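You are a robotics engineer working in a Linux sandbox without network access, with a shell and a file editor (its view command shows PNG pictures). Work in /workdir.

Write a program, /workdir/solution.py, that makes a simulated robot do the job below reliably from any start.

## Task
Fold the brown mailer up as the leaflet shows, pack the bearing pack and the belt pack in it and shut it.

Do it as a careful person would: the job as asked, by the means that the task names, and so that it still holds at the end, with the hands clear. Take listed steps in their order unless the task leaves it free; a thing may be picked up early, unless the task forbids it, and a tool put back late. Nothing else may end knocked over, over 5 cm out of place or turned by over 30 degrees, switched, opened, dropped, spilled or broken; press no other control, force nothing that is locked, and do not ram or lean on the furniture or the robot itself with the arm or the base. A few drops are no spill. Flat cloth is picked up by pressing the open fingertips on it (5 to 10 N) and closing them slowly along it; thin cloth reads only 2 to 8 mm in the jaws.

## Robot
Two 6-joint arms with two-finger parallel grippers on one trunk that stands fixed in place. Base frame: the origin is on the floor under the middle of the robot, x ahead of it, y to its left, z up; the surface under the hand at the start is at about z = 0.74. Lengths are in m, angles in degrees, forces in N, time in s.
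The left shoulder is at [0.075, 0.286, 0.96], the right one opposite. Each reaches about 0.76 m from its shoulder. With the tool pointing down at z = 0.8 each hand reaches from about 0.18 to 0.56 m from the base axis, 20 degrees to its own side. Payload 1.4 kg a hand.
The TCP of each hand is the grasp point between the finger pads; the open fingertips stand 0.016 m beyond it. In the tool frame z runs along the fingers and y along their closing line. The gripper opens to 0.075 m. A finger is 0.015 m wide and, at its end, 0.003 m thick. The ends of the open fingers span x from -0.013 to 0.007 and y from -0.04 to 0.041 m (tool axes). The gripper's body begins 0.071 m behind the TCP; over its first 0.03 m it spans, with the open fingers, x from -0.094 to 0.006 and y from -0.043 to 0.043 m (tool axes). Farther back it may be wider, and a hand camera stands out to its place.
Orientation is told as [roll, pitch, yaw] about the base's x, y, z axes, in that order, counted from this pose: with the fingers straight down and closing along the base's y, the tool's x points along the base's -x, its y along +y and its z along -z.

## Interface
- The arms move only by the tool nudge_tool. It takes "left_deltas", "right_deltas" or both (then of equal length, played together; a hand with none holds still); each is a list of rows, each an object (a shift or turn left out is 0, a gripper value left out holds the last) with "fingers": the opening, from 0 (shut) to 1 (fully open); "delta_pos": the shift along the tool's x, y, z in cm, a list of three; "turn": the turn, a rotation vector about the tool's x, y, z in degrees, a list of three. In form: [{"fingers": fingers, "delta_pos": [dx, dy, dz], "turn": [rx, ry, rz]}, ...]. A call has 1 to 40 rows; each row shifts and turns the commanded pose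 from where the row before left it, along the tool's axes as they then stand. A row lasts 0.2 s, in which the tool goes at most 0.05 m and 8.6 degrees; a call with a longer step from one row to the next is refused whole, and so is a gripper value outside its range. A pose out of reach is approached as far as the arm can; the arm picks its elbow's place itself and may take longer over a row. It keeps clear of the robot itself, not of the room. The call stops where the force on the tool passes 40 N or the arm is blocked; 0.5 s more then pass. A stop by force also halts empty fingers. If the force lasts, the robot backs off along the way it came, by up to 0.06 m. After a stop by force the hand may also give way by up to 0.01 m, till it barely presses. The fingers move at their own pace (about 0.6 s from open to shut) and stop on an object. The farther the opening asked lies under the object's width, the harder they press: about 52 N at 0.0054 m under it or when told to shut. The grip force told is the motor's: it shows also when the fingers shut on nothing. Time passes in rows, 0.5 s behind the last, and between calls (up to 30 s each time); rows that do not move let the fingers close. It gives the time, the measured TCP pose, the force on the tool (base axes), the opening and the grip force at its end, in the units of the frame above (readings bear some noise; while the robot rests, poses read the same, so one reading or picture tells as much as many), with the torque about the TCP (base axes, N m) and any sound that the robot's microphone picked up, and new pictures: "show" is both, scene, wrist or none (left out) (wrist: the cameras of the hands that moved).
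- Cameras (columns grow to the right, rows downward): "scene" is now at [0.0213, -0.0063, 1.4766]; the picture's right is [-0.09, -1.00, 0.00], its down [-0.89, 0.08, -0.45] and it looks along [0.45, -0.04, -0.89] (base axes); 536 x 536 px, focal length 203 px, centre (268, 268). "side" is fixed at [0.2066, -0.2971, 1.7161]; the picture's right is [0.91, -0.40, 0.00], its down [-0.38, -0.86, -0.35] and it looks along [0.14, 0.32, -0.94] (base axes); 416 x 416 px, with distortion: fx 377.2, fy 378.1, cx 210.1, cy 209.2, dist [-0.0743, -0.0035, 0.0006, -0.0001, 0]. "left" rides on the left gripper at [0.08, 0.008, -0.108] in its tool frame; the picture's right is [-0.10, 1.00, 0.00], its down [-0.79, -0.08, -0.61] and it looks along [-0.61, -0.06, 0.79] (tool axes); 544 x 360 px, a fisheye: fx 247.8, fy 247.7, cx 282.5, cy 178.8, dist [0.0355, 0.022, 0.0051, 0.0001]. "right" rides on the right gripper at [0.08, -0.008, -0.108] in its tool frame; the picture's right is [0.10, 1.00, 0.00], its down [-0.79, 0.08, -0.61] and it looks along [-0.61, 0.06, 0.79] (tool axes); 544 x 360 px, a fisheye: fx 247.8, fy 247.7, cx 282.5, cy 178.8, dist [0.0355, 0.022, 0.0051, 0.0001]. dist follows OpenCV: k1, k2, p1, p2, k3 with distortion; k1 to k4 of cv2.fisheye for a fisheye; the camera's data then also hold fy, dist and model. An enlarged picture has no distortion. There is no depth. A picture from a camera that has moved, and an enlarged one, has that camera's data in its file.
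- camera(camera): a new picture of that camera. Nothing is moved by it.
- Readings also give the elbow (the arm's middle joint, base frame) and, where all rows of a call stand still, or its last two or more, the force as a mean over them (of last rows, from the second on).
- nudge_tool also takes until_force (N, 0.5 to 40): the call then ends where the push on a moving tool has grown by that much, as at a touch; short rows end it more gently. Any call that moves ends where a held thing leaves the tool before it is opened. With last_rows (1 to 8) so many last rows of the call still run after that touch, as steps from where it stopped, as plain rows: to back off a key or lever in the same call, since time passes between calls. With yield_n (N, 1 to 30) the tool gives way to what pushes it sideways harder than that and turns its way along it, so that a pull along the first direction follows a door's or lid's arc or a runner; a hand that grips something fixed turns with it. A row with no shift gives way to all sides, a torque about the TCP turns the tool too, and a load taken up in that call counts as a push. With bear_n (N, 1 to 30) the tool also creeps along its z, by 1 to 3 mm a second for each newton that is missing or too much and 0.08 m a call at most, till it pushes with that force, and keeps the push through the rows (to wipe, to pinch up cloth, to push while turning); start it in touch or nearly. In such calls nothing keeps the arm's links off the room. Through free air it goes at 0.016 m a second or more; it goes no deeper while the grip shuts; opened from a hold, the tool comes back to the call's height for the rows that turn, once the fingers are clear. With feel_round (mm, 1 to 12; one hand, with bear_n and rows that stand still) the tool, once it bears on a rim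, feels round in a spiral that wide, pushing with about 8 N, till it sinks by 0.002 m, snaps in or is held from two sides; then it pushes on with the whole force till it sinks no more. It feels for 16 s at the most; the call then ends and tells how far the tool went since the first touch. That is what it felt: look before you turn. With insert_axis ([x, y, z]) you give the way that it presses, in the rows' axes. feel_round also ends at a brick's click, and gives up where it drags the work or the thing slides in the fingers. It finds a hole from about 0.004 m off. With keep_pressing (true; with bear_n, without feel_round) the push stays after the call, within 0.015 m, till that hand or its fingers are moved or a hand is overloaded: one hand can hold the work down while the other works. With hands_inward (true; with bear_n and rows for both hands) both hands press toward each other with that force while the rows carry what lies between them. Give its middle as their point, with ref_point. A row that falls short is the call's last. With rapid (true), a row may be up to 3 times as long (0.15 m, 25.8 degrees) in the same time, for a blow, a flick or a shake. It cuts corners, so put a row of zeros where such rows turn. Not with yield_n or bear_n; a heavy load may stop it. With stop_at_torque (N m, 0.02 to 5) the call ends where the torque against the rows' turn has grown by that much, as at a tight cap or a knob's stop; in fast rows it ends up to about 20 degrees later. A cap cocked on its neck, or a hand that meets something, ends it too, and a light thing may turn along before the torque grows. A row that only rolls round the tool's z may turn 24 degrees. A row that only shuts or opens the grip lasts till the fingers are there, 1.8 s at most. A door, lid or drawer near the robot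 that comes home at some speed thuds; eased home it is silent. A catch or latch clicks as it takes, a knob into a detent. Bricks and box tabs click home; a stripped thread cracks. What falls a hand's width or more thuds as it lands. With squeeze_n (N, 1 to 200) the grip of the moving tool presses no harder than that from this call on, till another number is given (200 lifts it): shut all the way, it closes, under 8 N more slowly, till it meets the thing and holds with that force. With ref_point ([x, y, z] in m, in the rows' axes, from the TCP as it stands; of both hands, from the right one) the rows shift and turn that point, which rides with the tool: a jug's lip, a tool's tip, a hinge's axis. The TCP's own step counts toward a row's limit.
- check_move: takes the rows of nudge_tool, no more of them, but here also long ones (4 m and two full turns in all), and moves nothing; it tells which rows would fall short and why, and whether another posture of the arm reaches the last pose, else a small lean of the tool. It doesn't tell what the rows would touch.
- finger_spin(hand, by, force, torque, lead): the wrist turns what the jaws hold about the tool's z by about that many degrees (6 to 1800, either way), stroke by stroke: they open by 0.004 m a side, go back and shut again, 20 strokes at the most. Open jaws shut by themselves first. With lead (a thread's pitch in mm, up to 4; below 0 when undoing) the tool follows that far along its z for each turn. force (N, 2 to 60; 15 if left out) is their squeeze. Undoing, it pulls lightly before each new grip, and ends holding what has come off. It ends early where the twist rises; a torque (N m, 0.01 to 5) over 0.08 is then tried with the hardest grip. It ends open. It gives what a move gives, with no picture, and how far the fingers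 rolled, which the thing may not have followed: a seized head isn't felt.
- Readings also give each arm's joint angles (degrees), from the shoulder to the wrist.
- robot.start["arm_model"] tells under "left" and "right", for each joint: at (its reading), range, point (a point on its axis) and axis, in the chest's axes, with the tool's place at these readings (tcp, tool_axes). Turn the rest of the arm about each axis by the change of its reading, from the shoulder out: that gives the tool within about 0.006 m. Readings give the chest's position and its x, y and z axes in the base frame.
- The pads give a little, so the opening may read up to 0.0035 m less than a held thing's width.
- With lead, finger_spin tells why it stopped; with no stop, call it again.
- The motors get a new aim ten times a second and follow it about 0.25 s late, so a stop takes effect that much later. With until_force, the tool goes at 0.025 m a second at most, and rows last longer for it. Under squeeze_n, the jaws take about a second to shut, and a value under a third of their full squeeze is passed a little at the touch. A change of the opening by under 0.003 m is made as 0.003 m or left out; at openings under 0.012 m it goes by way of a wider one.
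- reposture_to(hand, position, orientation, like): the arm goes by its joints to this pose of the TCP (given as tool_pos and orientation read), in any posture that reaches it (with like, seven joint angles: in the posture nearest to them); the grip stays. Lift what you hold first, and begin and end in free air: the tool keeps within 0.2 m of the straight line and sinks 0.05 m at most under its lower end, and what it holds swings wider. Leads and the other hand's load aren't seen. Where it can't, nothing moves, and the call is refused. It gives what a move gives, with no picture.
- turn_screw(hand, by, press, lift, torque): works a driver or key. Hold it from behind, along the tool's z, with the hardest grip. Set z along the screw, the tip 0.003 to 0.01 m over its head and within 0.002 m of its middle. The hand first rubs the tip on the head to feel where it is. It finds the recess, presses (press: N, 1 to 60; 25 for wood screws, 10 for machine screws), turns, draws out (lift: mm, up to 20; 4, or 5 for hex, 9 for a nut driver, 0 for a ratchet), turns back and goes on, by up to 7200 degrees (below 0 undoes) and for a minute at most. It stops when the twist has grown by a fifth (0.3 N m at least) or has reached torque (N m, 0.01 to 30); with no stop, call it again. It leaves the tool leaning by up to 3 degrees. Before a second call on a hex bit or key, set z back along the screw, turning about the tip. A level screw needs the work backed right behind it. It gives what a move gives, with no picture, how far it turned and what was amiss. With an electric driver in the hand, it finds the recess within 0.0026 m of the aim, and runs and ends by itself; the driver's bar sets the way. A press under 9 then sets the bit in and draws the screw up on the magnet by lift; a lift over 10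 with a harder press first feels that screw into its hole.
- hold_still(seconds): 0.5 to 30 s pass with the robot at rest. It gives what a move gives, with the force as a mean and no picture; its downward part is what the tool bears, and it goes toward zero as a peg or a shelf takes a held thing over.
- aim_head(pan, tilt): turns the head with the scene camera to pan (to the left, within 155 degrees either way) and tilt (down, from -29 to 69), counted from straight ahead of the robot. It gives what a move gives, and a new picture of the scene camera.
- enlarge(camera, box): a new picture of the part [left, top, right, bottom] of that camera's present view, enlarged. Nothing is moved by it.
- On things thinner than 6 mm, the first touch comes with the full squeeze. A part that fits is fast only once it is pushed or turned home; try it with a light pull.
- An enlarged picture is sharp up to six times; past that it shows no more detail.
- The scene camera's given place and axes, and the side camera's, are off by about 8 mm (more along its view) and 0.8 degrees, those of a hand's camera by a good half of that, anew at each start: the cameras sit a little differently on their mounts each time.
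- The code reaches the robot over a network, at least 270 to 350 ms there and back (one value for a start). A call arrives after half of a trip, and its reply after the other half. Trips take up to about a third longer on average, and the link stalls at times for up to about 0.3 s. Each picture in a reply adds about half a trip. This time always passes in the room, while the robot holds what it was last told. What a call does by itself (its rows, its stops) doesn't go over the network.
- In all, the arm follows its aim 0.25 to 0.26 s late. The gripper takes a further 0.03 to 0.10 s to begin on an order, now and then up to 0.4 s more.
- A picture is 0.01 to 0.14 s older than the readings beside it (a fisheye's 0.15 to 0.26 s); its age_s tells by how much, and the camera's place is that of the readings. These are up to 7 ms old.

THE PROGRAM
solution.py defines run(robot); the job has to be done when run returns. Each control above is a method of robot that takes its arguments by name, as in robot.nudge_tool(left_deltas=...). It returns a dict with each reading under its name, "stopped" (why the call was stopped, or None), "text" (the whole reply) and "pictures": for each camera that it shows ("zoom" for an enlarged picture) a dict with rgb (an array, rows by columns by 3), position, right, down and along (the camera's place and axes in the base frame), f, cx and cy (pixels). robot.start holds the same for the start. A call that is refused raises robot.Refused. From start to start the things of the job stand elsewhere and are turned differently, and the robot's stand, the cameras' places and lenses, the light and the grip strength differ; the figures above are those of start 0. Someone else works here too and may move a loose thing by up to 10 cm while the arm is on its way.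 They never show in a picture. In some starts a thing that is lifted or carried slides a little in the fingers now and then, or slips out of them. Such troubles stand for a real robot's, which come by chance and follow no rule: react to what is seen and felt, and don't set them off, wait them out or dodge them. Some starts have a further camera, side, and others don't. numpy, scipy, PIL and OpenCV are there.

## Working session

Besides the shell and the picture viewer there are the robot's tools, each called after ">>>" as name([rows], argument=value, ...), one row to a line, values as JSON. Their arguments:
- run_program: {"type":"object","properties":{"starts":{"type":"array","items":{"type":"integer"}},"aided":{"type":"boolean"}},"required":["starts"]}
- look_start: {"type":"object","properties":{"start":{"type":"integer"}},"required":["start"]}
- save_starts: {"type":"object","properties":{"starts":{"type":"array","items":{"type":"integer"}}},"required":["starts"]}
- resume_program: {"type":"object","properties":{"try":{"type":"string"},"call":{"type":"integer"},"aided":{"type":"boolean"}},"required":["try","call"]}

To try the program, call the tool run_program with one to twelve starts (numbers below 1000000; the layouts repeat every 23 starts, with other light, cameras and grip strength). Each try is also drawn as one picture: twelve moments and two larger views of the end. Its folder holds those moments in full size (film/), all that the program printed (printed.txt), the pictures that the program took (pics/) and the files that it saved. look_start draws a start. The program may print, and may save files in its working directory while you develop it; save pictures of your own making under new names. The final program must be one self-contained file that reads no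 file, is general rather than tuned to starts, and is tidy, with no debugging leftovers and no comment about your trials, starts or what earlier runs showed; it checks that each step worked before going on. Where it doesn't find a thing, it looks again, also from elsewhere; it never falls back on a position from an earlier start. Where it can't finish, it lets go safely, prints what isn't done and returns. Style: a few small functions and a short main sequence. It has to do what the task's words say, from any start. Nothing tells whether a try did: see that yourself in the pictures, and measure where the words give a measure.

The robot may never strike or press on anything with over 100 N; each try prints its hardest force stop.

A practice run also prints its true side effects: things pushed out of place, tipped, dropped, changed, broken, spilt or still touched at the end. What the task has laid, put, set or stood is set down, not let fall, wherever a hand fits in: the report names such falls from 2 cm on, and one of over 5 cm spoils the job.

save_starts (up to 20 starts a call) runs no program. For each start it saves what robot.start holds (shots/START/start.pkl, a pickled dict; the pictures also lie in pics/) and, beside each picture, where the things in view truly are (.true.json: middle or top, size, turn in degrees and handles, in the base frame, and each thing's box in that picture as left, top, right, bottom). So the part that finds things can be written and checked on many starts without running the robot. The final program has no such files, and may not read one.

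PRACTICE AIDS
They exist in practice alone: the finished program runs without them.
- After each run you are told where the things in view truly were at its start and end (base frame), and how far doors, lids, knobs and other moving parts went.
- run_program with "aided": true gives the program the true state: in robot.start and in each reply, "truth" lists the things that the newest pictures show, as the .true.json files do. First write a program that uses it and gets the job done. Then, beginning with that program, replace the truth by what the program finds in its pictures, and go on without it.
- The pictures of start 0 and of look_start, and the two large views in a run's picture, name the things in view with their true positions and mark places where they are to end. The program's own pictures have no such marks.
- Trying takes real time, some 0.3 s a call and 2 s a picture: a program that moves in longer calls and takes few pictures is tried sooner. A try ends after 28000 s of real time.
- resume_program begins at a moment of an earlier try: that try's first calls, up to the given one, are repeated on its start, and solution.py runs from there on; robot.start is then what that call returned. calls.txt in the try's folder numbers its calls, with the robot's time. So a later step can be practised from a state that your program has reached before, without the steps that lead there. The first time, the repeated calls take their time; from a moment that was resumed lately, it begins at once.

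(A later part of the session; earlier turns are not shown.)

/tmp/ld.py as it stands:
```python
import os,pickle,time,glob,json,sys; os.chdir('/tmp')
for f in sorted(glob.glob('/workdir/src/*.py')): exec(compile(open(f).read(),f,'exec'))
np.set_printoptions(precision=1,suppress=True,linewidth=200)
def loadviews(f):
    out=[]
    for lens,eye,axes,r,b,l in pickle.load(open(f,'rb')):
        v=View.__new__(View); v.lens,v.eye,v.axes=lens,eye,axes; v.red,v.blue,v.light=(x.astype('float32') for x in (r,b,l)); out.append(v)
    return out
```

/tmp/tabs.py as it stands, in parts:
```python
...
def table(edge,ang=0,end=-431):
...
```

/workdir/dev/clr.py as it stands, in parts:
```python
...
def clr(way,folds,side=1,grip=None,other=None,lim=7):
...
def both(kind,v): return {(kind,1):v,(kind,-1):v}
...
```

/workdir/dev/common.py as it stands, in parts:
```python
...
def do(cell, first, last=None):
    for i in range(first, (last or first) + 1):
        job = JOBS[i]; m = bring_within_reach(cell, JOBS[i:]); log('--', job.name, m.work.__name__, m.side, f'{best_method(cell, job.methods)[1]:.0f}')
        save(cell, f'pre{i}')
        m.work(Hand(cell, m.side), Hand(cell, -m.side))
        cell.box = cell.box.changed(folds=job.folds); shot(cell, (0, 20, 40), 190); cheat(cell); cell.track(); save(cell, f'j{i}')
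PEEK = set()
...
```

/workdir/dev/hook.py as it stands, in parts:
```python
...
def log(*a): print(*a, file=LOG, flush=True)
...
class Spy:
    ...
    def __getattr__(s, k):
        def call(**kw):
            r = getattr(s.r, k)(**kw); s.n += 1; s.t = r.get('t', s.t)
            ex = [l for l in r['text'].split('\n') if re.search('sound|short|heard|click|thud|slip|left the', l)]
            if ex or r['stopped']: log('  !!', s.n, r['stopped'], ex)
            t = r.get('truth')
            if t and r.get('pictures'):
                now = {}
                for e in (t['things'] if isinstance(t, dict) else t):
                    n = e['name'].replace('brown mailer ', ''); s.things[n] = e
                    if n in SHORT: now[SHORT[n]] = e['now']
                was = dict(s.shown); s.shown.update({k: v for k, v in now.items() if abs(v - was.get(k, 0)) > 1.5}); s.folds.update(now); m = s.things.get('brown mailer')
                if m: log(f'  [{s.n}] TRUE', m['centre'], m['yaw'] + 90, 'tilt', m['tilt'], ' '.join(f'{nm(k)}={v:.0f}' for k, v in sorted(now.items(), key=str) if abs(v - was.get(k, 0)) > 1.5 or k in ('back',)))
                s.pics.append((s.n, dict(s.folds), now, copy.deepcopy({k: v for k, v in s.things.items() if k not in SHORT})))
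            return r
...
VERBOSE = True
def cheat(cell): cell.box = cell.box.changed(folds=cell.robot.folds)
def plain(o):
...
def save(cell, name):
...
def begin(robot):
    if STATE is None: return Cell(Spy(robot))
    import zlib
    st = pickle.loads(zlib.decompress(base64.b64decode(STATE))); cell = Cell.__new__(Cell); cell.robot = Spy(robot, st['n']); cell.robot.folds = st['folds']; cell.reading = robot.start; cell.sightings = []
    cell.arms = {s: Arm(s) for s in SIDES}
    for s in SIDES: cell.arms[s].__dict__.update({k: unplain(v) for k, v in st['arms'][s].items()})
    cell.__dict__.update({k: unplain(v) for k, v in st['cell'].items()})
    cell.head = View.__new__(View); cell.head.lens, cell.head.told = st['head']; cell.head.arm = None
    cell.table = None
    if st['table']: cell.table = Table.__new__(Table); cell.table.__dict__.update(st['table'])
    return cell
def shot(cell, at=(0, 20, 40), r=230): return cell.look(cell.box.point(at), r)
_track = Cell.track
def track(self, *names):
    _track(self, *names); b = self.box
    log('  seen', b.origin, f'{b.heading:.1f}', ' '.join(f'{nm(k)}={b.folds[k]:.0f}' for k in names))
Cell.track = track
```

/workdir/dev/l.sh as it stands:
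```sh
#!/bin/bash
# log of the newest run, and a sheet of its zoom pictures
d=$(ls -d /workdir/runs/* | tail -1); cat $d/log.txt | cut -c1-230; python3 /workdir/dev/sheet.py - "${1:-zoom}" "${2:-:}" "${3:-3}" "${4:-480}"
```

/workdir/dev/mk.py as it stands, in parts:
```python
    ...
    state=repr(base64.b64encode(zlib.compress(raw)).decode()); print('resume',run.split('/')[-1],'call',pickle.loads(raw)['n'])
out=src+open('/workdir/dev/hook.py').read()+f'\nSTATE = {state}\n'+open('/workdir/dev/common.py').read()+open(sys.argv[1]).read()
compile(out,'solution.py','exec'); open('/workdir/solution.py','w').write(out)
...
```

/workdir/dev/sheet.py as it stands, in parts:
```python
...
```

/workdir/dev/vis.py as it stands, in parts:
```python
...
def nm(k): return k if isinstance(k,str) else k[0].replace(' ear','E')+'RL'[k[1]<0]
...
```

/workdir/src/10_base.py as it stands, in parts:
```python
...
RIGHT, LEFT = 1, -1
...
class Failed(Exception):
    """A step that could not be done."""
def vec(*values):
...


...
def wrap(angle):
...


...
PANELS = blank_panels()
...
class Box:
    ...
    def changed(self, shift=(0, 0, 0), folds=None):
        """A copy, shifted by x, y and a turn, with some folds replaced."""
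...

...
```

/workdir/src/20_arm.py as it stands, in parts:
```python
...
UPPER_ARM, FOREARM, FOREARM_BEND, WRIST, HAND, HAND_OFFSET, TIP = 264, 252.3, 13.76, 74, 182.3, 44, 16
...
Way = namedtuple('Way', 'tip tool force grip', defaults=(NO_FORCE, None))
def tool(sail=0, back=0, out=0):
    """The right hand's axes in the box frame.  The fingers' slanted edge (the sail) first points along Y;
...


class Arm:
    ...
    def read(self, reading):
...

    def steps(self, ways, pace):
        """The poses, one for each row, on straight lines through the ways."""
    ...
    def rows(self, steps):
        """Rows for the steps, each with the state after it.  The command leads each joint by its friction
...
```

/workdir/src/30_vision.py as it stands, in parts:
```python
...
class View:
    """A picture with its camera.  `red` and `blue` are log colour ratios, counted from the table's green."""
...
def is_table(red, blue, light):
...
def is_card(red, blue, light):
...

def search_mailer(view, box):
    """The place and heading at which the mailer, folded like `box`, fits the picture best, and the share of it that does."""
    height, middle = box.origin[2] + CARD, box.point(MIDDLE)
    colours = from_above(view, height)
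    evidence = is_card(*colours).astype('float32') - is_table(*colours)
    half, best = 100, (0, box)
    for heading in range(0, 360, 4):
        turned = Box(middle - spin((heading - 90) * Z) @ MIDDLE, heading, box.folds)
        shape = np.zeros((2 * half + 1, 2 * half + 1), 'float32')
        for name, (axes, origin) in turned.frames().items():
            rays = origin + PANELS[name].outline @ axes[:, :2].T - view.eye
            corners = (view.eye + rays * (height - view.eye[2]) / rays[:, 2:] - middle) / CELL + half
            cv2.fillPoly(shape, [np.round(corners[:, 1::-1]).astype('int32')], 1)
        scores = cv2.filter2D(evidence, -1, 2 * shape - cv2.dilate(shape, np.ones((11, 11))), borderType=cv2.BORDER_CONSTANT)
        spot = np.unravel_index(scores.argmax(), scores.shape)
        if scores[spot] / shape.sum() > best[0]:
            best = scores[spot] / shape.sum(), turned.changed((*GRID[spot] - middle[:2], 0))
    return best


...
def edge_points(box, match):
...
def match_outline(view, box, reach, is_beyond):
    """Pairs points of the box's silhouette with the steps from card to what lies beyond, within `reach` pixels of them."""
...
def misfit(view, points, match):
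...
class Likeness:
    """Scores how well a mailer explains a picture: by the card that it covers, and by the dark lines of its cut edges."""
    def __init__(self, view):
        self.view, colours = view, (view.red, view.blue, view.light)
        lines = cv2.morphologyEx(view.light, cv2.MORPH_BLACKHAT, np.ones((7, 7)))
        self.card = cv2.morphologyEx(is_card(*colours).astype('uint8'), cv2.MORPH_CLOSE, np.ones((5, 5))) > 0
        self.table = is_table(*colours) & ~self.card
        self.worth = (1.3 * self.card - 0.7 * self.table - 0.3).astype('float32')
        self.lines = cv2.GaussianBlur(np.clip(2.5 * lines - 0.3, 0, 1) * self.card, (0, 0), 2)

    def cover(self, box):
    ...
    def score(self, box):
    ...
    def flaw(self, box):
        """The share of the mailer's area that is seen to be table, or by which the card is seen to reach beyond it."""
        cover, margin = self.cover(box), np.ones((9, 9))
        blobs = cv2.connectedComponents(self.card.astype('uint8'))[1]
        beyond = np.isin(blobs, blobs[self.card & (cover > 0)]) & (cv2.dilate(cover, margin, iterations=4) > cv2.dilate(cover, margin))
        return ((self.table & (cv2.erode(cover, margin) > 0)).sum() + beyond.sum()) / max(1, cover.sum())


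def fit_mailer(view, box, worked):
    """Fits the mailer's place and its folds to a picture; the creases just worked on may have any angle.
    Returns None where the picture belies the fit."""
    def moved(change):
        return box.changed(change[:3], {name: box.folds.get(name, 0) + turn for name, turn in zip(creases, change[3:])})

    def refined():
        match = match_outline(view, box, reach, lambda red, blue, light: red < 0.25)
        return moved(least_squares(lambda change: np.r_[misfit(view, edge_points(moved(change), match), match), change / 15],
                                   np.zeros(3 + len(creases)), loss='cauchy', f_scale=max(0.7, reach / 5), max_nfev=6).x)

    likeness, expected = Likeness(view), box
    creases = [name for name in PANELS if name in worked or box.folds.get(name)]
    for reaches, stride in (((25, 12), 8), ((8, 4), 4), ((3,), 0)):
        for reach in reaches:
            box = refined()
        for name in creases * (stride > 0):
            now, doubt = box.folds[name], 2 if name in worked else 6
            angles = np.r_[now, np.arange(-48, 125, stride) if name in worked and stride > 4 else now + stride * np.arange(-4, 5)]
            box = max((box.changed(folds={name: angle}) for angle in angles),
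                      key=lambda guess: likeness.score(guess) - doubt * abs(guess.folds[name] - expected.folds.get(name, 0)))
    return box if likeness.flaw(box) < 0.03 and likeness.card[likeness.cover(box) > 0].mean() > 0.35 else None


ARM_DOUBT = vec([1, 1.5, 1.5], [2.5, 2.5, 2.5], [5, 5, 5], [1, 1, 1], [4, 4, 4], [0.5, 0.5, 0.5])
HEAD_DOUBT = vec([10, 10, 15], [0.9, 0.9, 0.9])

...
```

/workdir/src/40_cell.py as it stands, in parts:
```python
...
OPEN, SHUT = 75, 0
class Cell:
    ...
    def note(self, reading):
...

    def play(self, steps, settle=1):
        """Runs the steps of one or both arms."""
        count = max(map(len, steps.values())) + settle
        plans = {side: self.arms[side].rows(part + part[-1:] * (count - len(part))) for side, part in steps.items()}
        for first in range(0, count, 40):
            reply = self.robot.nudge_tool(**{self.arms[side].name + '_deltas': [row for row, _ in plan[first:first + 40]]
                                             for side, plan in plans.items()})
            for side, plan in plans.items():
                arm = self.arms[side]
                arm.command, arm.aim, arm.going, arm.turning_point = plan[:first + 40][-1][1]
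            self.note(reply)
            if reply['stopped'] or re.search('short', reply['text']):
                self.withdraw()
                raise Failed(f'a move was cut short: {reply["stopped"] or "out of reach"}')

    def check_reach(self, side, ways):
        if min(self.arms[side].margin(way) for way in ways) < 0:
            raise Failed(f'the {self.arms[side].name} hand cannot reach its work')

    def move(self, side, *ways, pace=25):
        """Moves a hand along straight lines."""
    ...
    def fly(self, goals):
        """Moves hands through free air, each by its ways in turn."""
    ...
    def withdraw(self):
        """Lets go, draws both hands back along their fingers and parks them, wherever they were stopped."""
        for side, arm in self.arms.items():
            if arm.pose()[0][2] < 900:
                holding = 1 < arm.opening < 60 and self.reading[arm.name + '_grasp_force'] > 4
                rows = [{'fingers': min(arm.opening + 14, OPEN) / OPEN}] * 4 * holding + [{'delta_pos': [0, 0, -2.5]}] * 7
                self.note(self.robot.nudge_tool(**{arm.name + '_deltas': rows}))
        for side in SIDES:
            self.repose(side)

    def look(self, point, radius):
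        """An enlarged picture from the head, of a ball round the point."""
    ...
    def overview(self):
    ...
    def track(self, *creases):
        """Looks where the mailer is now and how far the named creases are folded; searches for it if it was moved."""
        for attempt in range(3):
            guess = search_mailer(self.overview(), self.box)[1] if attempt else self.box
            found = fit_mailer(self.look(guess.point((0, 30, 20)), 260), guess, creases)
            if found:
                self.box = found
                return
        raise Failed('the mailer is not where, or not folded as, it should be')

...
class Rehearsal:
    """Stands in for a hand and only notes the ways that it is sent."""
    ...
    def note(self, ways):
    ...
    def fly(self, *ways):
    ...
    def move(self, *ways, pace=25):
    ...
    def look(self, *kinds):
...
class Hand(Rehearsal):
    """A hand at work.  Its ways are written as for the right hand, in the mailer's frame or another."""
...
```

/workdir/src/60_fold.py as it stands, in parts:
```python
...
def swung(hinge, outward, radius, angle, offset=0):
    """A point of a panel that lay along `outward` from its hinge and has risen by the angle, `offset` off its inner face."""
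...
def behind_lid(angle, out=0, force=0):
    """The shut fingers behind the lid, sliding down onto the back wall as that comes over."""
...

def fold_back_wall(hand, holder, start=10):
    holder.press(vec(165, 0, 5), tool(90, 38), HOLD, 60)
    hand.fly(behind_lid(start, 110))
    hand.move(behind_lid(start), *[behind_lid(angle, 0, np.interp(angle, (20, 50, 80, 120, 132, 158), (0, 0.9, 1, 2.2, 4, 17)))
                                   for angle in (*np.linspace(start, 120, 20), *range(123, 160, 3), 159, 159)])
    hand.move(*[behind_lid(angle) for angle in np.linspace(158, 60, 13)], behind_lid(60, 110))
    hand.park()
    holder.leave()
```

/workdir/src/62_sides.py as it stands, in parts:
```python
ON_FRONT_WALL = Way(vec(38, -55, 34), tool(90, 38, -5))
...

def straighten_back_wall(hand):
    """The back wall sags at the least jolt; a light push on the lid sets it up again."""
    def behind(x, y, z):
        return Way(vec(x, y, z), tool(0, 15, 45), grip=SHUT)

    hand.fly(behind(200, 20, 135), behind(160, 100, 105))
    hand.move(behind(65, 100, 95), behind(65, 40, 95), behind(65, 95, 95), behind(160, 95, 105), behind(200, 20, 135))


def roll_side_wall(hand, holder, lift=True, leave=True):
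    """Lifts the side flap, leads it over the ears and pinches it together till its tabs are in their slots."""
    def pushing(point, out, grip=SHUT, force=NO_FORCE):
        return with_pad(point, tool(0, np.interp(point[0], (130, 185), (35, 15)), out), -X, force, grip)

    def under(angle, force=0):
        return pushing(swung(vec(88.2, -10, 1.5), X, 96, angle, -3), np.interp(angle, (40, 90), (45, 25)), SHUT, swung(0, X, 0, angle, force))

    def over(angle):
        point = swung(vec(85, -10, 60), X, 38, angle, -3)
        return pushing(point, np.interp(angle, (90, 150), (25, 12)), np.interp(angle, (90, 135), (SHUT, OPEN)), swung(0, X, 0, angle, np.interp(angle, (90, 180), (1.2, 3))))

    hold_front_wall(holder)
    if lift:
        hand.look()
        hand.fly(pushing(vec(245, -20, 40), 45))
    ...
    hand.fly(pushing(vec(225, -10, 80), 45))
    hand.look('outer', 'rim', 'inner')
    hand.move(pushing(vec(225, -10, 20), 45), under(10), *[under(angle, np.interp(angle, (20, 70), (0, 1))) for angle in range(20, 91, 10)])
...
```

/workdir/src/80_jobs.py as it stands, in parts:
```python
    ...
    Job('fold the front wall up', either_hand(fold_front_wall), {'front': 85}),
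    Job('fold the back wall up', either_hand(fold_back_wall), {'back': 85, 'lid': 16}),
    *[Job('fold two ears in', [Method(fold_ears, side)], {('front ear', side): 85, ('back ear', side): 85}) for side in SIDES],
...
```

View /tmp/a.png

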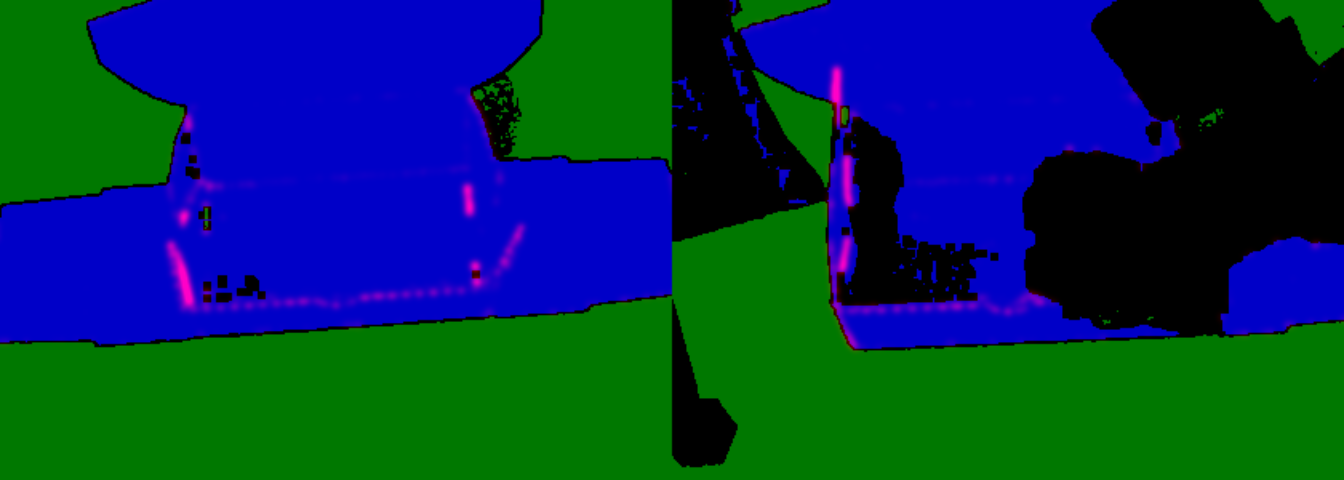

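```bash
cd /workdir; python3 - <<'E'
p='src/30_vision.py'; s=open(p).read()
i=s.index("def fit_mailer"); j=s.index("ARM_DOUBT")
s=s[:i]+'''def fit_mailer(view, box, worked):
    """Fits the mailer's place and its folds to a picture; the creases just worked on may have any angle.
    Returns None where the picture belies the fit."""
    def moved(change):
        return box.changed(change[:3], {name: box.folds.get(name, 0) + turn for name, turn in zip(creases, change[3:])})

    def merit(guess):
        return likeness.score(guess) - sum(abs(guess.folds[name] - expected.get(name, 0)) * (1.5 if name in worked else 5) for name in creases)

    likeness, expected = Likeness(view), box.folds
    creases = [name for name in PANELS if name in worked or expected.get(name)]
    doubts = [15] * 3 + [1.5 if name == 'front' or 'ear' in name[0] else 15 for name in creases]
    for reaches, stride in (((25, 12), 5), ((8, 4), 3), ((3,), 1.5)):
        for reach in reaches:
            match = match_outline(view, box, reach, lambda red, blue, light: red < 0.25)
            box = moved(least_squares(lambda change: np.r_[misfit(view, edge_points(moved(change), match), match), change / doubts],
                                      np.zeros(len(doubts)), loss='cauchy', f_scale=max(0.7, reach / 5), max_nfev=6).x)
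        for name in creases:
            angles = [box.folds[name] + stride * step for step in range(-3, 4)]
            if stride > 4:
                angles += list(range(-50, 125, 5) if name in worked else expected[name] + np.arange(-30, 21, 5))
            box = max((box.changed(folds={name: angle}) for angle in angles), key=merit)
    return box if likeness.flaw(box) < 0.03 and likeness.card[likeness.cover(box) > 0].mean() > 0.35 else None


'''+s[j:]
s=s.replace("self.lines = cv2.GaussianBlur(np.clip(2.5 * lines - 0.3, 0, 1) * self.card, (0, 0), 2)","self.lines = cv2.GaussianBlur(np.clip(4 * lines - 0.5, 0, 1) * self.card, (0, 0), 2)")
s=s.replace("cv2.morphologyEx(is_card(*colours).astype('uint8'), cv2.MORPH_CLOSE, np.ones((5, 5))) > 0","cv2.morphologyEx(((view.red > 0.31) & (view.light > 2.9)).astype('uint8'), cv2.MORPH_CLOSE, np.ones((5, 5))) > 0")
s=s.replace("""        self.view, colours = view, (view.red, view.blue, view.light)
""","""        self.view = view
""").replace("self.table = is_table(*colours) & ~self.card","self.table = is_table(view.red, view.blue, view.light) & ~self.card")
open(p,'w').write(s)
p='src/40_cell.py'; s=open(p).read()
s=s.replace("""        for attempt in range(3):
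            guess = search_mailer(self.overview(), self.box)[1] if attempt else self.box
""","""        for attempt in range(3):
            guess = search_mailer(self.overview(), self.box, 60)[1] if attempt else self.box
""")
open(p,'w').write(s)
p='src/30_vision.py'; s=open(p).read()
s=s.replace("def search_mailer(view, box):","def search_mailer(view, box, turn=180):").replace("for heading in range(0, 360, 4):","for heading in box.heading + np.arange(-turn, turn, 4):")
open(p,'w').write(s)
E
python3 dev/vis.py 056,149,167 053,182 051 043,120,127,134,138 042 | cut -c1-200
```

```text
056 149 OK  0.001 1.8s [0.  0.1 0. ] frontER=-34/-34 front=84/84 frontEL=-35/-35 backER=-18/-17? backEL=-17/-17 back=84/87? lid=15/13
056 167 OK  0.001 1.6s [ 0.1 -0.2 -0.4] frontER=85/-34? front=84/84 frontEL=-34/-35 backER=81/-17? backEL=-19/-17 back=73/83? lid=14/13
053 182 OK  0.000 1.3s [ 0.4 -0.3 -0.4] frontER=84/83? front=85/84 frontEL=86/84 backER=-10/-11? backEL=-18/-16 back=75/76? lid=16/15
051 194 OK  0.015 1.5s [ 0.4  0.  -0.2] frontER=60/61 front=81/81 frontEL=83/78 backER=78/77? backEL=81/79 back=70/69? lid=16/15?
051 198 OK  0.015 1.4s [ 0.4  0.3 -0.3] frontER=85/61 front=86/86 frontEL=81/78 backER=78/77 backEL=81/79 back=70/69 lid=16/15
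051 201 BAD 0.046 1.5s [22.6 -4.3 -1. ] frontER=86/61 front=64/63 frontEL=75/78 backER=85/77 backEL=62/79? back=85/69 lid=-18/15?
051 203 BAD 0.041 2.0s [20.7 -5.5  0. ] frontER=85/61 front=87/65 innerL=13/6 rimL=-3/6 outerL=10/9 frontEL=64/78 backER=93/77 backEL=67/79 back=82/69 lid=-10/15?
051 205 OK  0.019 1.4s [-0.4 -0.4 -0.2] frontER=85/61 front=85/86 innerL=7/7 rimL=5/8 outerL=15/12 frontEL=80/78 backER=79/77 backEL=79/79 back=69/69 lid=16/15?
051 207 OK  0.015 1.6s [-0.3 -0.6 -0.7] frontER=85/61 front=86/85 outerL=34/33 frontEL=78/78 backER=79/77 backEL=79/79? back=69/69 lid=16/15?
051 211 OK  0.000 1.7s [-0.3 -0.6 -0.9] frontER=85/61 front=85/85 outerL=25/24 frontEL=78/78? backER=80/77 backEL=76/79? back=81/80 lid=16/16
051 213 OK  0.000 1.8s [-0.3 -1.  -0.8] frontER=85/61 front=85/85 innerL=1/4 rimL=14/5 outerL=87/90 frontEL=89/90 backER=82/77 backEL=89/90 back=77/80? lid=16/16
051 215 OK  0.000 1.7s [-0.3 -0.6 -0.8] frontER=85/61 front=88/85 innerL=37/42 rimL=74/72 outerL=89/87 frontEL=82/89 backER=82/77 backEL=90/88 back=70/77 lid=27/16?
051 217 OK  0.004 1.6s [-0.2 -0.6 -0.9] frontER=85/61 front=83/85 innerL=81/72 rimL=69/67 outerL=90/88 frontEL=92/89 backER=65/77 backEL=92/89 back=92/77 lid=-2/16?
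051 219 OK  0.002 1.9s [-0.  -0.6  0. ] frontER=85/61 front=84/85 innerL=114/120 rimL=56/60 outerL=91/90 frontEL=81/90 backER=57/77 backEL=75/90 back=95/78 lid=-5/16?
043 120 OK  0.015 1.3s [ 0.2  0.5 -0.6] frontER=-45/-23 front=80/80 frontEL=-22/-23 back=20/15 lid=7/14 backER=-1/0
043 127 OK  0.013 1.2s [-0.  -0.2 -0.6] frontER=-22/-23 front=80/80 frontEL=-23/-23 back=16/15? lid=15/14? backER=-0/0?
043 134 OK  0.001 1.4s [-0.3  0.  -0.6] frontER=-23/-23 front=74/75 frontEL=-24/-23? backER=-3/-5 backEL=-4/-5 back=79/79 lid=17/16
043 138 OK  0.001 1.3s [-0.3 -0.1 -0.6] frontER=-22/-23 front=74/75? frontEL=-23/-23 backER=-3/-5? backEL=-5/-5 back=79/79? lid=18/16
042 101 OK  0.027 1.0s [-0.2  0.2 -0.9] back=-2/14 lid=14/14 frontER=60/0 backER=2/0
042 103 BAD 0.035 1.2s [-0.2  0.2 -0.9] back=-2/14 lid=14/14 frontER=64/0 backER=1/0
042 105 OK  0.020 1.3s [-0.1  0.6 -0.6] front=16/18 back=21/14 lid=5/14 frontER=8/0 backER=-5/0
042 107 OK  0.015 1.0s [-0.7  1.  -0.8] front=72/73 back=23/14 lid=6/14 frontER=84/0 backER=-8/0
042 109 OK  0.012 1.4s [-0.2  0.8 -0.6] front=35/37 back=20/14 lid=7/14 frontER=110/0 backER=-1/0
042 113 OK  0.012 1.3s [ 0.   0.  -0.6] front=35/36 back=14/14? lid=17/14? frontER=2/0 backER=1/0?
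042 118 OK  0.004 0.9s [-0.3  0.1 -0.6] front=36/36 back=135/136 lid=32/29 frontER=2/0? backER=85/0
042 120 OK  0.005 0.8s [-0.1  0.  -0.5] front=35/36 back=73/72 lid=17/16 frontER=2/0 backER=0/0
042 124 OK  0.005 1.0s [-0.3 -0.2 -0.7] front=35/36 back=72/72? lid=17/16? frontER=1/0 backER=-0/0?
```

```bash
cd /workdir; python3 - <<'E'
p='src/30_vision.py'; s=open(p).read()
s=s.replace("""        return ((self.table & (cv2.erode(cover, margin) > 0)).sum() + beyond.sum())""","""        beyond &= cv2.dilate(self.table.astype('uint8'), margin, iterations=2) > 0
        return ((self.table & (cv2.erode(cover, margin) > 0)).sum() + beyond.sum())""")
open(p,'w').write(s)
p='dev/common.py'; s=open(p).read()
s=s.replace("cell.box = cell.box.changed(folds=job.folds); shot(cell, (0, 20, 40), 190); cheat(cell); cell.track(); save","cell.box = cell.box.changed(folds=job.folds); cell.track(*job.folds); save")
open(p,'w').write(s)
p='dev/hook.py'; s=open(p).read()
s=s.replace("' '.join(f'{nm(k)}={b.folds[k]:.0f}' for k in names))","' '.join(f'{nm(k)}={v:.0f}' for k, v in b.folds.items() if k in names or abs(v - was.get(k, 0)) > 4))").replace("    _track(self, *names); b = self.box","    was = self.box.folds; _track(self, *names); b = self.box")
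s=s.replace("if m: log(f'  [{s.n}] TRUE', m['centre'], m['yaw'] + 90, 'tilt', m['tilt'],","if m: log(f'  [{s.n}] TRUE', *(pose if (pose := (m['centre'], m['yaw'] + 90, 'tilt', m['tilt'])) != s.__dict__.get('pose') and not setattr(s, 'pose', pose) else ()),")
open(p,'w').write(s)
E
python3 dev/vis.py 051,201,203,205  042,101,103,105 | cut -c1-60
cat > dev/x.py <<'E'
def run(robot):
    cell = begin(robot); cell.box = cell.box.changed((0, 0, 180), {('front ear', 1): 85, ('back ear', 1): 85}); cell.track()
    global VERBOSE; VERBOSE = False
    do(cell, 6); VERBOSE = True
    hand = Hand(cell, LEFT)
    roll_side_wall(hand, Hand(cell, RIGHT), lift=True, leave=False)
    cell.box = hand.frame; shot(cell); cheat(cell); save(cell, 'loose')
    for grip in (30, 22, 17, 13):
        hand.move(Way(vec(90 - grip / 2, -10, 24), tool(0, 35), grip=grip)); shot(cell, r=130)
    save(cell, 'snug')
    hand.move(Way(vec(85, -10, 24), tool(0, 35), grip=9)); shot(cell, r=130)
    hand.move(Way(vec(85, -10, 24), tool(0, 35), -6 * Z, grip=9)); shot(cell, r=130)
E
python3 dev/mk.py dev/x.py 056 j5
```

```text
051 201 OK  0.025 1.6s [15.7 -8.6  2.4] frontER=85/61 front=
051 203 BAD 0.058 2.1s [11.3  7.9 -7.3] frontER=85/61 front=
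051 205 OK  0.002 2.0s [-0.4 -0.4 -0.2] frontER=85/61 front=
042 101 OK  0.026 0.7s [-0.2  0.2 -0.9] back=-2/14 lid=16/14
042 103 OK  0.011 1.0s [10.1  4.1 -1. ] back=-18/14 lid=37/1
042 105 OK  0.003 1.2s [-0.   0.6 -0.6] front=16/18 back=20/
resume 056_start0 call 169
dry run: worst margin 15 ('left', array([-115.,  -87.,   26.])) lowest body [25, 'left', array([-188.,  -20.,    7.])]
```

>>> resume_program(try="056_start0", call=169, aided=true)

```text
start 0: the program crashed; ended at 575 s after 46 calls; force stops 0; side effects: none; picture: runs/057_start0/film.png
truly, at the start (base frame, m): brown mailer middle [0.391, -0.078, 0.741], turned -73.0 degrees; bearing pack middle [0.341, 0.198, 0.748], turned -30.0 degrees; brown mailer inside top [0.395, -0.077, 0.743], turned -73.0 degrees; belt pack middle [0.318, -0.303, 0.748], turned -83.0 degrees; brown mailer right front ear middle [0.347, -0.205, 0.741], turned to -0.0 degrees (shut 90.0, open 0.0); brown mailer left front ear middle [0.283, 0.001, 0.741], turned to -0.0 degrees (shut 90.0, open 0.0); brown mailer left inner wall middle [0.337, 0.095, 0.741], turned to 0.0 degrees (shut 90.0, open 0.0); brown mailer left wall top middle [0.347, 0.065, 0.741], turned to 0.0 degrees (shut 90.0, open 0.0); brown mailer right outer wall middle [0.426, -0.19, 0.741], turned to -0.0 degrees (shut 90.0, open 0.0); brown mailer right wall top middle [0.436, -0.221, 0.741], turned to 0.0 degrees (shut 90.0, open 0.0); brown mailer left outer wall middle [0.356, 0.034, 0.741], turned to -0.0 degrees (shut 90.0, open 0.0); brown mailer front wall middle [0.314, -0.102, 0.741], turned to 0.0 degrees (shut 90.0, open 0.0); brown mailer right inner wall middle [0.445, -0.252, 0.741], turned to 0.0 degrees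 (shut 90.0, open 0.0); brown mailer left back ear middle [0.436, 0.049, 0.741], turned to 0.0 degrees (shut 90.0, open 0.0); brown mailer right back ear middle [0.5, -0.157, 0.741], turned to 0.0 degrees (shut 90.0, open 0.0); brown mailer back wall middle [0.469, -0.054, 0.741], turned to -0.0 degrees (shut 90.0, open 0.0)
truly, at the end (base frame, m): brown mailer middle [0.208, 0.171, 0.794], turned -85.0 degrees; bearing pack middle [0.301, 0.347, 0.748], turned 11.0 degrees; brown mailer inside top [0.21, 0.171, 0.79], turned -85.0 degrees; belt pack middle [0.671, -0.308, 0.748], turned -1.0 degrees; brown mailer left front ear middle [0.223, 0.259, 0.835], turned to 86.7 degrees (shut 90.0, open 0.0); brown mailer left wall top middle [0.244, 0.299, 0.804], turned to 32.7 degrees (shut 90.0, open 0.0); brown mailer left inner wall middle [0.261, 0.275, 0.808], turned to 70.6 degrees (shut 90.0, open 0.0); brown mailer left outer wall middle [0.22, 0.279, 0.799], turned to 51.4 degrees (shut 90.0, open 0.0); brown mailer front wall middle [0.223, 0.172, 0.857], turned to 79.2 degrees (shut 90.0, open 0.0); brown mailer left back ear middle [0.239, 0.261, 0.765], turned to 83.7 degrees (shut 90.0, open 0.0); brown mailer left lid wing middle [0.318, 0.279, 0.752], turned to 9.5 degrees (shut 90.0, open 0.0); brown mailer back wall middle [0.248, 0.174, 0.742], turned to 76.7 degrees (shut 90.0, open 0.0); brown mailer right front ear middle [0.239, 0.086, 0.835], turned to 84.2 degrees (shut 90.0, open 0.0); brown mailer lid middle [0.327, 0.181, 0.749], turned to 9.3 degrees (shut 90.0, open 0.0); brown mailer tuck flap middle [0.402, 0.188, 0.76], turned to 0.6 degrees (shut 90.0, open 0.0); brown mailer right back ear middle [0.255, 0.086, 0.765], turned to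 81.1 degrees (shut 90.0, open 0.0)
truly, parts that move: brown mailer right front ear turns from 90 (shut) to 0 (open) degrees: -0 at the start, -34.4 to 161.7 on the way, 84.2 at the end; brown mailer left front ear turns from 90 (shut) to 0 (open) degrees: -0 at the start, -34.7 to 163.5 on the way, 86.7 at the end; brown mailer left inner wall turns from 90 (shut) to 0 (open) degrees: 0 at the start, 0 to 122.5 on the way, 70.6 at the end; brown mailer left wall top turns from 90 (shut) to 0 (open) degrees: 0 at the start, -0.1 to 64.8 on the way, 32.7 at the end; brown mailer right outer wall turns from 90 (shut) to 0 (open) degrees: -0 at the start, -0 to 1 on the way, 0.9 at the end; brown mailer right wall top turns from 90 (shut) to 0 (open) degrees: 0 at the start, -0.4 to 0 on the way, -0.4 at the end; brown mailer left outer wall turns from 90 (shut) to 0 (open) degrees: -0 at the start, -0 to 90.4 on the way, 51.4 at the end; brown mailer front wall turns from 90 (shut) to 0 (open) degrees: 0 at the start, 0 to 86.6 on the way, 79.2 at the end
Traceback (most recent call last):
  File "solution.py", line 1424, in run
    hand.move(Way(vec(90 - grip / 2, -10, 24), tool(0, 35), grip=grip)); shot(cell, r=130)
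    ~~~~~~~~~^^^^^^^^^^^^^^^^^^^^^^^^^^^^^^^^^^^^^^^^^^^^^^^^^^^^^^^^^^
  File "solution.py", line 1411, in hmove
    _hmove(self, *ways, **kw)
    ~~~~~~^^^^^^^^^^^^^^^^^^^
  File "solution.py", line 737, in move
    self.cell.move(self.side, *self.placed(ways), pace=pace)
    ~~~~~~~~~~~~~~^^^^^^^^^^^^^^^^^^^^^^^^^^^^^^^^^^^^^^^^^^
  File "solution.py", line 614, in move
    self.play({side: self.arms[side].steps(ways, pace)})
    ~~~~~~~~~^^^^^^^^^^^^^^^^^^^^^^^^^^^^^^^^^^^^^^^^^^^
  File "solution.py", line 1353, in play
    _play(self, steps, **kw)
    ~~~~~^^^^^^^^^^^^^^^^^^^
  File "solution.py", line 605, in play
    raise Failed(f'a move was cut short: {reply["stopped"] or "out of reach"}')
<run_path>.Failed: a move was cut short: stopped in row 2 (left hand): the held thing left the tool; the commanded pose is now the measured one
```

```bash
cd /workdir; dev/l.sh zoom -8: 4 400
```

```text
  [170] TRUE [0.381, 0.075, 0.741] 1.0 tilt 0 front=84 lid=13 backEL=-17 frontEL=-35
  seen [382.4  69.1 740.3] 360.6 back=73 innerL=9 rimL=-11
-- fold two ears in fold_ears -1 15
== checkpoint pre6 call 170 t 0
  [174] TRUE [0.381, 0.075, 0.742] 1.0 tilt 0 back=72 backER=82 frontER=85
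  seen [382.3  68.9 740.3] 360.8 back=73 rimR=3
  [187] TRUE [0.381, 0.074, 0.741] 1.0 tilt 0 backEL=84 frontEL=87
  seen [382.5  68.8 740.3] 360.6 rimR=-4 frontEL=88 backEL=84
== checkpoint j6 call 187 t 497
188 504s r aim [ 50. -63.  94.] err [-3.4  0.1 -0.4] F [ 5. -5.  1.] o 48.4 
189 507s r aim [ 38. -55.  34.] err [ 4.3  1.5 -2.3] F [ 2. -4.  2.] o 2.4 g 52
190 509s r aim [ 38. -55.  34.] err [ 6.8 -0.2 -5.1] F [-3.  3. 13.] o 2.4 g 52
  [191] TRUE [0.382, 0.074, 0.742] 1.0 tilt 0 back=72
  seen [383.5  68.6 740.3] 360.8 
192 514s l aim [-245.  -20.   40.] err [ 1.  -2.2 -1.2] F [ 3. -4.  2.] o 0.0 
193 516s r aim [ 38. -52.  66.] err [0.2 3.5 2.3] F [-0. -1. -4.] o 2.4 g 52
194 518s l aim [-182.  -10.   23.] err [-0.6 -1.7 -3. ] F [-6.  4. -4.] o 0.0 
195 521s r aim [ 38. -56.  34.] err [11.6  1.8 -4.5] F [ 2.  1. 17.] o 2.4 g 52
196 528s l aim [-245.  -20.   40.] err [ 2.2 -0.8 -0.8] F [ 4. -4.  2.] o 0.0 
197 530s l aim [-160.  100.  105.] err [ 3.  -2.3  0.8] F [ 2. -9.  1.] o 0.0 
198 535s l aim [-200.   20.  135.] err [ 1.7 -0.2 -3.6] F [-1.  7. -1.] o 0.0 
199 537s l aim [-225.  -10.   80.] err [1.  1.1 0.4] F [-0.  1.  2.] o 0.0 
  [200] TRUE [0.388, 0.065, 0.742] -2.0 tilt 0 back=88 lid=15
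  seen [389.2  59.3 740.3] 357.8 back=89 innerL=4 rimL=-1 outerL=28
201 545s l aim [-91. -10.  98.] err [ 2.9 -2.  -1.7] F [-2.  0. -5.] o 0.0 
202 550s l aim [-84. -10.  45.] err [-0.  -3.9 -2.6] F [0. 2. 5.] o 74.8 
203 552s l aim [-73. -10.  28.] err [-0.1 -0.5  0.9] F [-4. -5.  4.] o 39.2 
  [204] TRUE [0.389, 0.065, 0.741] -2.0 tilt 0 back=73 backEL=91 frontEL=89 innerL=84 outerL=89 rimL=56 wingL=10
== checkpoint loose call 204 t 552
205 554s l aim [-75. -10.  24.] err [-2.8  0.2  3.2] F [-6. -8.  8.] o 30.0 g 4
  [206] TRUE back=73 backEL=89 innerL=102 rimL=50
207 556s l aim [-79. -10.  24.] err [-1.8  1.3  3. ] F [ 1. -5. 11.] o 23.2 g 12
  [208] TRUE back=74 innerL=112 rimL=47
209 559s l aim [-82. -10.  24.] err [-1.5  1.1  2.6] F [3. 3. 1.] o 19.2 g 20
  [210] TRUE back=75 innerL=115
  !! 211 stopped in row 2 (left hand): the held thing left the tool; the commanded pose is now the measured one ['stopped in row 2 (left hand): the held thing left the tool; the commanded pose is now the measured one']
/workdir/runs/057_start0 8
```

View /tmp/a.png

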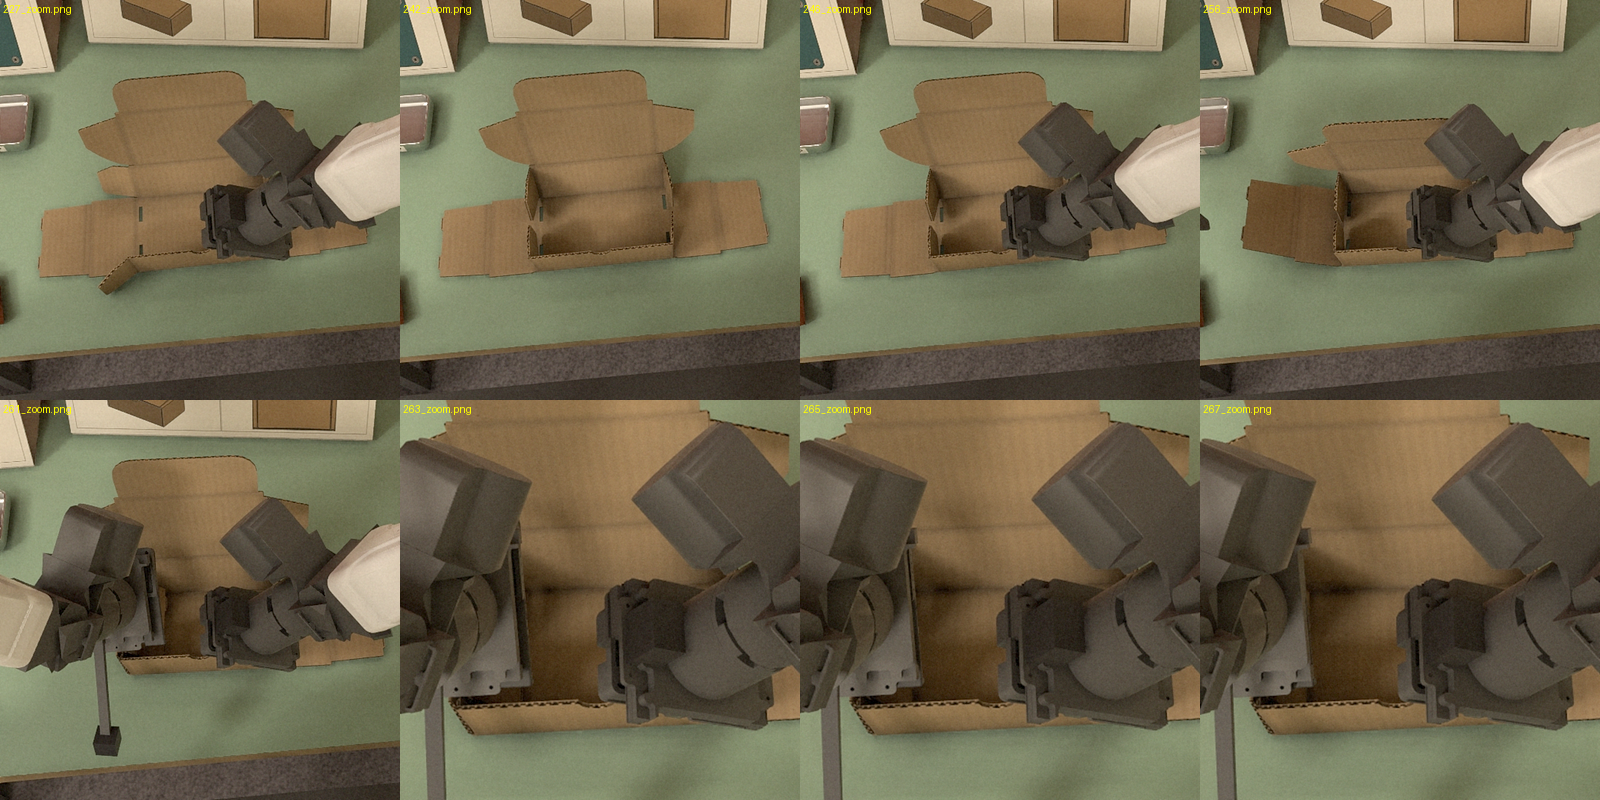

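```bash
cd /workdir
python3 - <<'E'
p='src/40_cell.py'; s=open(p).read()
i=s.index("    def play(self"); j=s.index("    def check_reach")
s=s[:i]+'''    def play(self, steps, settle=1):
        """Runs the steps of one or both arms.  Card that gives way in the fingers stops a call; the rest then follows."""
        done, count = 0, max(map(len, steps.values())) + settle
        while done < count:
            plans = {self.arms[side]: self.arms[side].rows((part + part[-1:] * count)[done:min(count, done + 40)]) for side, part in steps.items()}
            self.note(self.robot.nudge_tool(**{arm.name + '_deltas': [row for row, _ in plan] for arm, plan in plans.items()}))
            stopped = self.reading['stopped'] or ''
            gave_way = re.search(r'row (\\d+).*left the tool', stopped)
            if not gave_way and (stopped or 'short' in self.reading['text']):
                self.withdraw()
                raise Failed(f'a move was cut short: {stopped or "out of reach"}')
            ran = int(gave_way[1]) if gave_way else min(40, count - done)
            for arm, plan in plans.items():
                arm.command, arm.aim, arm.going, arm.turning_point = plan[ran - 1][1]
                if gave_way:
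                    tip, axes = arm.as_read
                    arm.command = tip - TIP * axes[:, 2], axes
            done += ran

'''+s[j:]
s=s.replace("rows = [{'fingers': min(arm.opening + 14, OPEN) / OPEN}] * 4 * holding + [{'delta_pos': [0, 0, -2.5]}] * 7","rows = [{'fingers': min(arm.opening + 45, OPEN) / OPEN}] * 4 * holding + [{'delta_pos': [0, 0, -2.5]}] * 7")
open(p,'w').write(s)
p='src/60_fold.py'; s=open(p).read()
s=s.replace("""    hand.move(*[behind_lid(angle) for angle in np.linspace(158, 60, 13)], behind_lid(60, 110))
""","""    hand.move(*[behind_back_wall(angle) for angle in np.linspace(158, 55, 14)], behind_back_wall(55, 110))
""")
s=s.replace('''def fold_back_wall(''','''def behind_back_wall(angle, out=0):
    return Way(swung(vec(55 + out, 52.5, 1.5 + out / 2), Y, 42, angle, -6), tool(0, np.interp(angle, (90, 140), (-4, 5)), 45), grip=SHUT)


def fold_back_wall(''')
open(p,'w').write(s)
p='src/62_sides.py'; s=open(p).read()
i=s.index("def straighten_back_wall"); j=s.index("def roll_side_wall")
s=s[:i]+'''def straighten_back_wall(hand):
    """The back wall sags at the least jolt; a light push sets it up again."""
    hand.fly(behind_back_wall(45, 130))
    hand.move(*[behind_back_wall(angle, 15) for angle in (45, 70, 85, 95, 102, 102, 90, 75, 55)], behind_back_wall(55, 130))


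'''+s[j:]
s=s.replace("""    straighten_back_wall(hand)
    hand.fly(pushing(vec(225, -10, 80), 45))
""","""    hand.fly(pushing(vec(225, -10, 115), 45))
    hand.look('outer')
    straighten_back_wall(hand)
    hand.fly(pushing(vec(225, -10, 115), 45))
""").replace("hand.look('outer', 'rim', 'inner')","hand.look()")
open(p,'w').write(s)
p='src/80_jobs.py'; s=open(p).read()
s=s.replace("{'back': 85, 'lid': 16}","{'back': 85, 'lid': 4}")
open(p,'w').write(s)
p='src/30_vision.py'; s=open(p).read()
s=s.replace("creases = [name for name in PANELS if name in worked or expected.get(name)]","creases = [name for name in PANELS if name in worked or name in expected]")
open(p,'w').write(s)
p='dev/hook.py'; s=open(p).read()
s=s.replace("cell.box.changed(folds=cell.robot.folds)","cell.box.changed(folds={k: v for k, v in cell.robot.folds.items() if abs(v) > 2.5})")
s=s.replace("    cell.head = View.__new__","    cell.box.folds = {k: v for k, v in cell.box.folds.items() if abs(v) > 2.5 or k == 'lid'}; cell.box.heading = wrap(cell.box.heading)\n    cell.head = View.__new__")
open(p,'w').write(s)
E
cat > /tmp/q.py <<'E'
exec(open('/workdir/dev/clr.py').read())
F={'back':88,'lid':3,'front':86,**both('front ear',88),**both('back ear',88)}
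R=Rehearsal(1); roll_side_wall(R,Rehearsal(-1))
for w in R.ways[-42:]+[Way(vec(90-g/2,-10,24),tool(0,35),grip=g) for g in (30,13)]:
    print(w.tip.round(),w.grip,clr(w,F,1,other=ON_FRONT_WALL._replace(grip=0),lim=8))
E
python3 /tmp/q.py | cut -c1-150 | awk 'NR%2==0'
```

```text
[185.  86.  92.] 0 
[70. 73. 46.] 0 
[70. 55. 51.] 0 tip-back -1, finger-back -0, tip-lid -0, finger-lid 1, tip-backER 5, finger-backER 5, tip-wingR 1, finger-wingR -1, sail-wingR -1, bas
[70. 50. 51.] 0 tip-back -1, finger-back -1, tip-lid -0, finger-lid -0, tip-backER 5, finger-backER 3, tip-wingR 1, finger-wingR -1, sail-wingR -1, ba
[70. 69. 48.] 0 tip-back 8
[185.  82.  97.] 0 
[225. -10.  20.] 0 
[179. -10.  32.] 0 
[164. -10.  61.] 0 
[139. -10.  83.] 0 
[108. -10.  96.] 0 
[ 88. -10.  98.] 0.0 
[ 90. -10.  93.] 23.333333333333336 
[ 92. -10.  87.] 46.66666666666667 
[ 95. -10.  81.] 70.0 
[ 92. -10.  75.] 75.0 
[ 87. -10.  68.] 75.0 
[ 84. -10.  59.] 75.0 HANDS 36
[ 84. -10.  50.] 75.0 HANDS 35
[ 74. -10.  43.] 58 HANDS 32
[ 73. -10.  28.] 39 tip-frontER 5, finger-frontER 6, HANDS 33
[ 84. -10.  24.] 13 tip-frontER 2, finger-frontER 2, sail-frontER 6, HANDS 34
```

```bash
cd /workdir; python3 - <<'E'
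p='src/60_fold.py'; s=open(p).read()
s=s.replace("""    return Way(swung(vec(55 + out, 52.5, 1.5 + out / 2), Y, 42, angle, -6), tool(0, np.interp(angle, (90, 140), (-4, 5)), 45), grip=SHUT)""","""    return Way(swung(vec(55 + out, 52.5, 1.5 + 0.7 * out), Y, 42, angle, -6), tool(0, np.interp(angle, (100, 140), (-9, 5)), 45), grip=SHUT)""")
open(p,'w').write(s)
p='src/62_sides.py'; s=open(p).read()
s=s.replace("behind_back_wall(angle, 15) for","behind_back_wall(angle) for")
open(p,'w').write(s)
E
cat > dev/x.py <<'E'
def run(robot):
    cell = begin(robot); cheat(cell); cell.track()
    global VERBOSE; VERBOSE = False
    do(cell, 4, 6); VERBOSE = True
    hand = Hand(cell, LEFT); PEEK.add('roll_side_wall')
    roll_side_wall(hand, Hand(cell, RIGHT), lift=True, leave=False)
    cell.box = hand.frame; cheat(cell); save(cell, 'loose')
    for grip in (30, 20, 13):
        hand.move(Way(vec(90 - grip / 2, -10, 24), tool(0, 35), grip=grip)); shot(cell, r=130)
    save(cell, 'snug')
    hand.move(Way(vec(85, -10, 24), tool(0, 35), grip=9)); shot(cell, r=130)
    hand.move(Way(vec(85, -10, 24), tool(0, 35), -6 * Z, grip=9)); shot(cell, r=130)
E
python3 dev/mk.py dev/x.py 053 pre4
```

```text
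resume 053_start0 call 127
UNREACHABLE left [-185.   86.  118.] [ -9.  66.  43.  94.  49. -22.] line [1429, 1209, 1183, 738, 624]
UNREACHABLE left [-185.   82.  123.] [ -9.  63.  46.  93.  49. -22.] line [1429, 1209, 1184, 1419, 741, 617]
dry run: worst margin -3 ('left', array([-185.,   86.,  118.])) lowest body [25, 'left', array([-188.,  -20.,    7.])]
```

```bash
cd /workdir; sed -i 's/1.5 + 0.7 \* out), Y, 42, angle, -6), tool(0, np.interp(angle, (100, 140), (-9, 5)), 45)/1.5 + out \/ 3), Y, 42, angle, -6), tool(0, np.interp(angle, (100, 140), (-9, 5)) + out \/ 6, 45)/' src/60_fold.py; python3 dev/mk.py dev/x.py 053 pre4
```

```text
resume 053_start0 call 127
dry run: worst margin 11 ('right', array([208.,  -0.,  60.])) lowest body [25, 'left', array([-188.,  -20.,    7.])]
```

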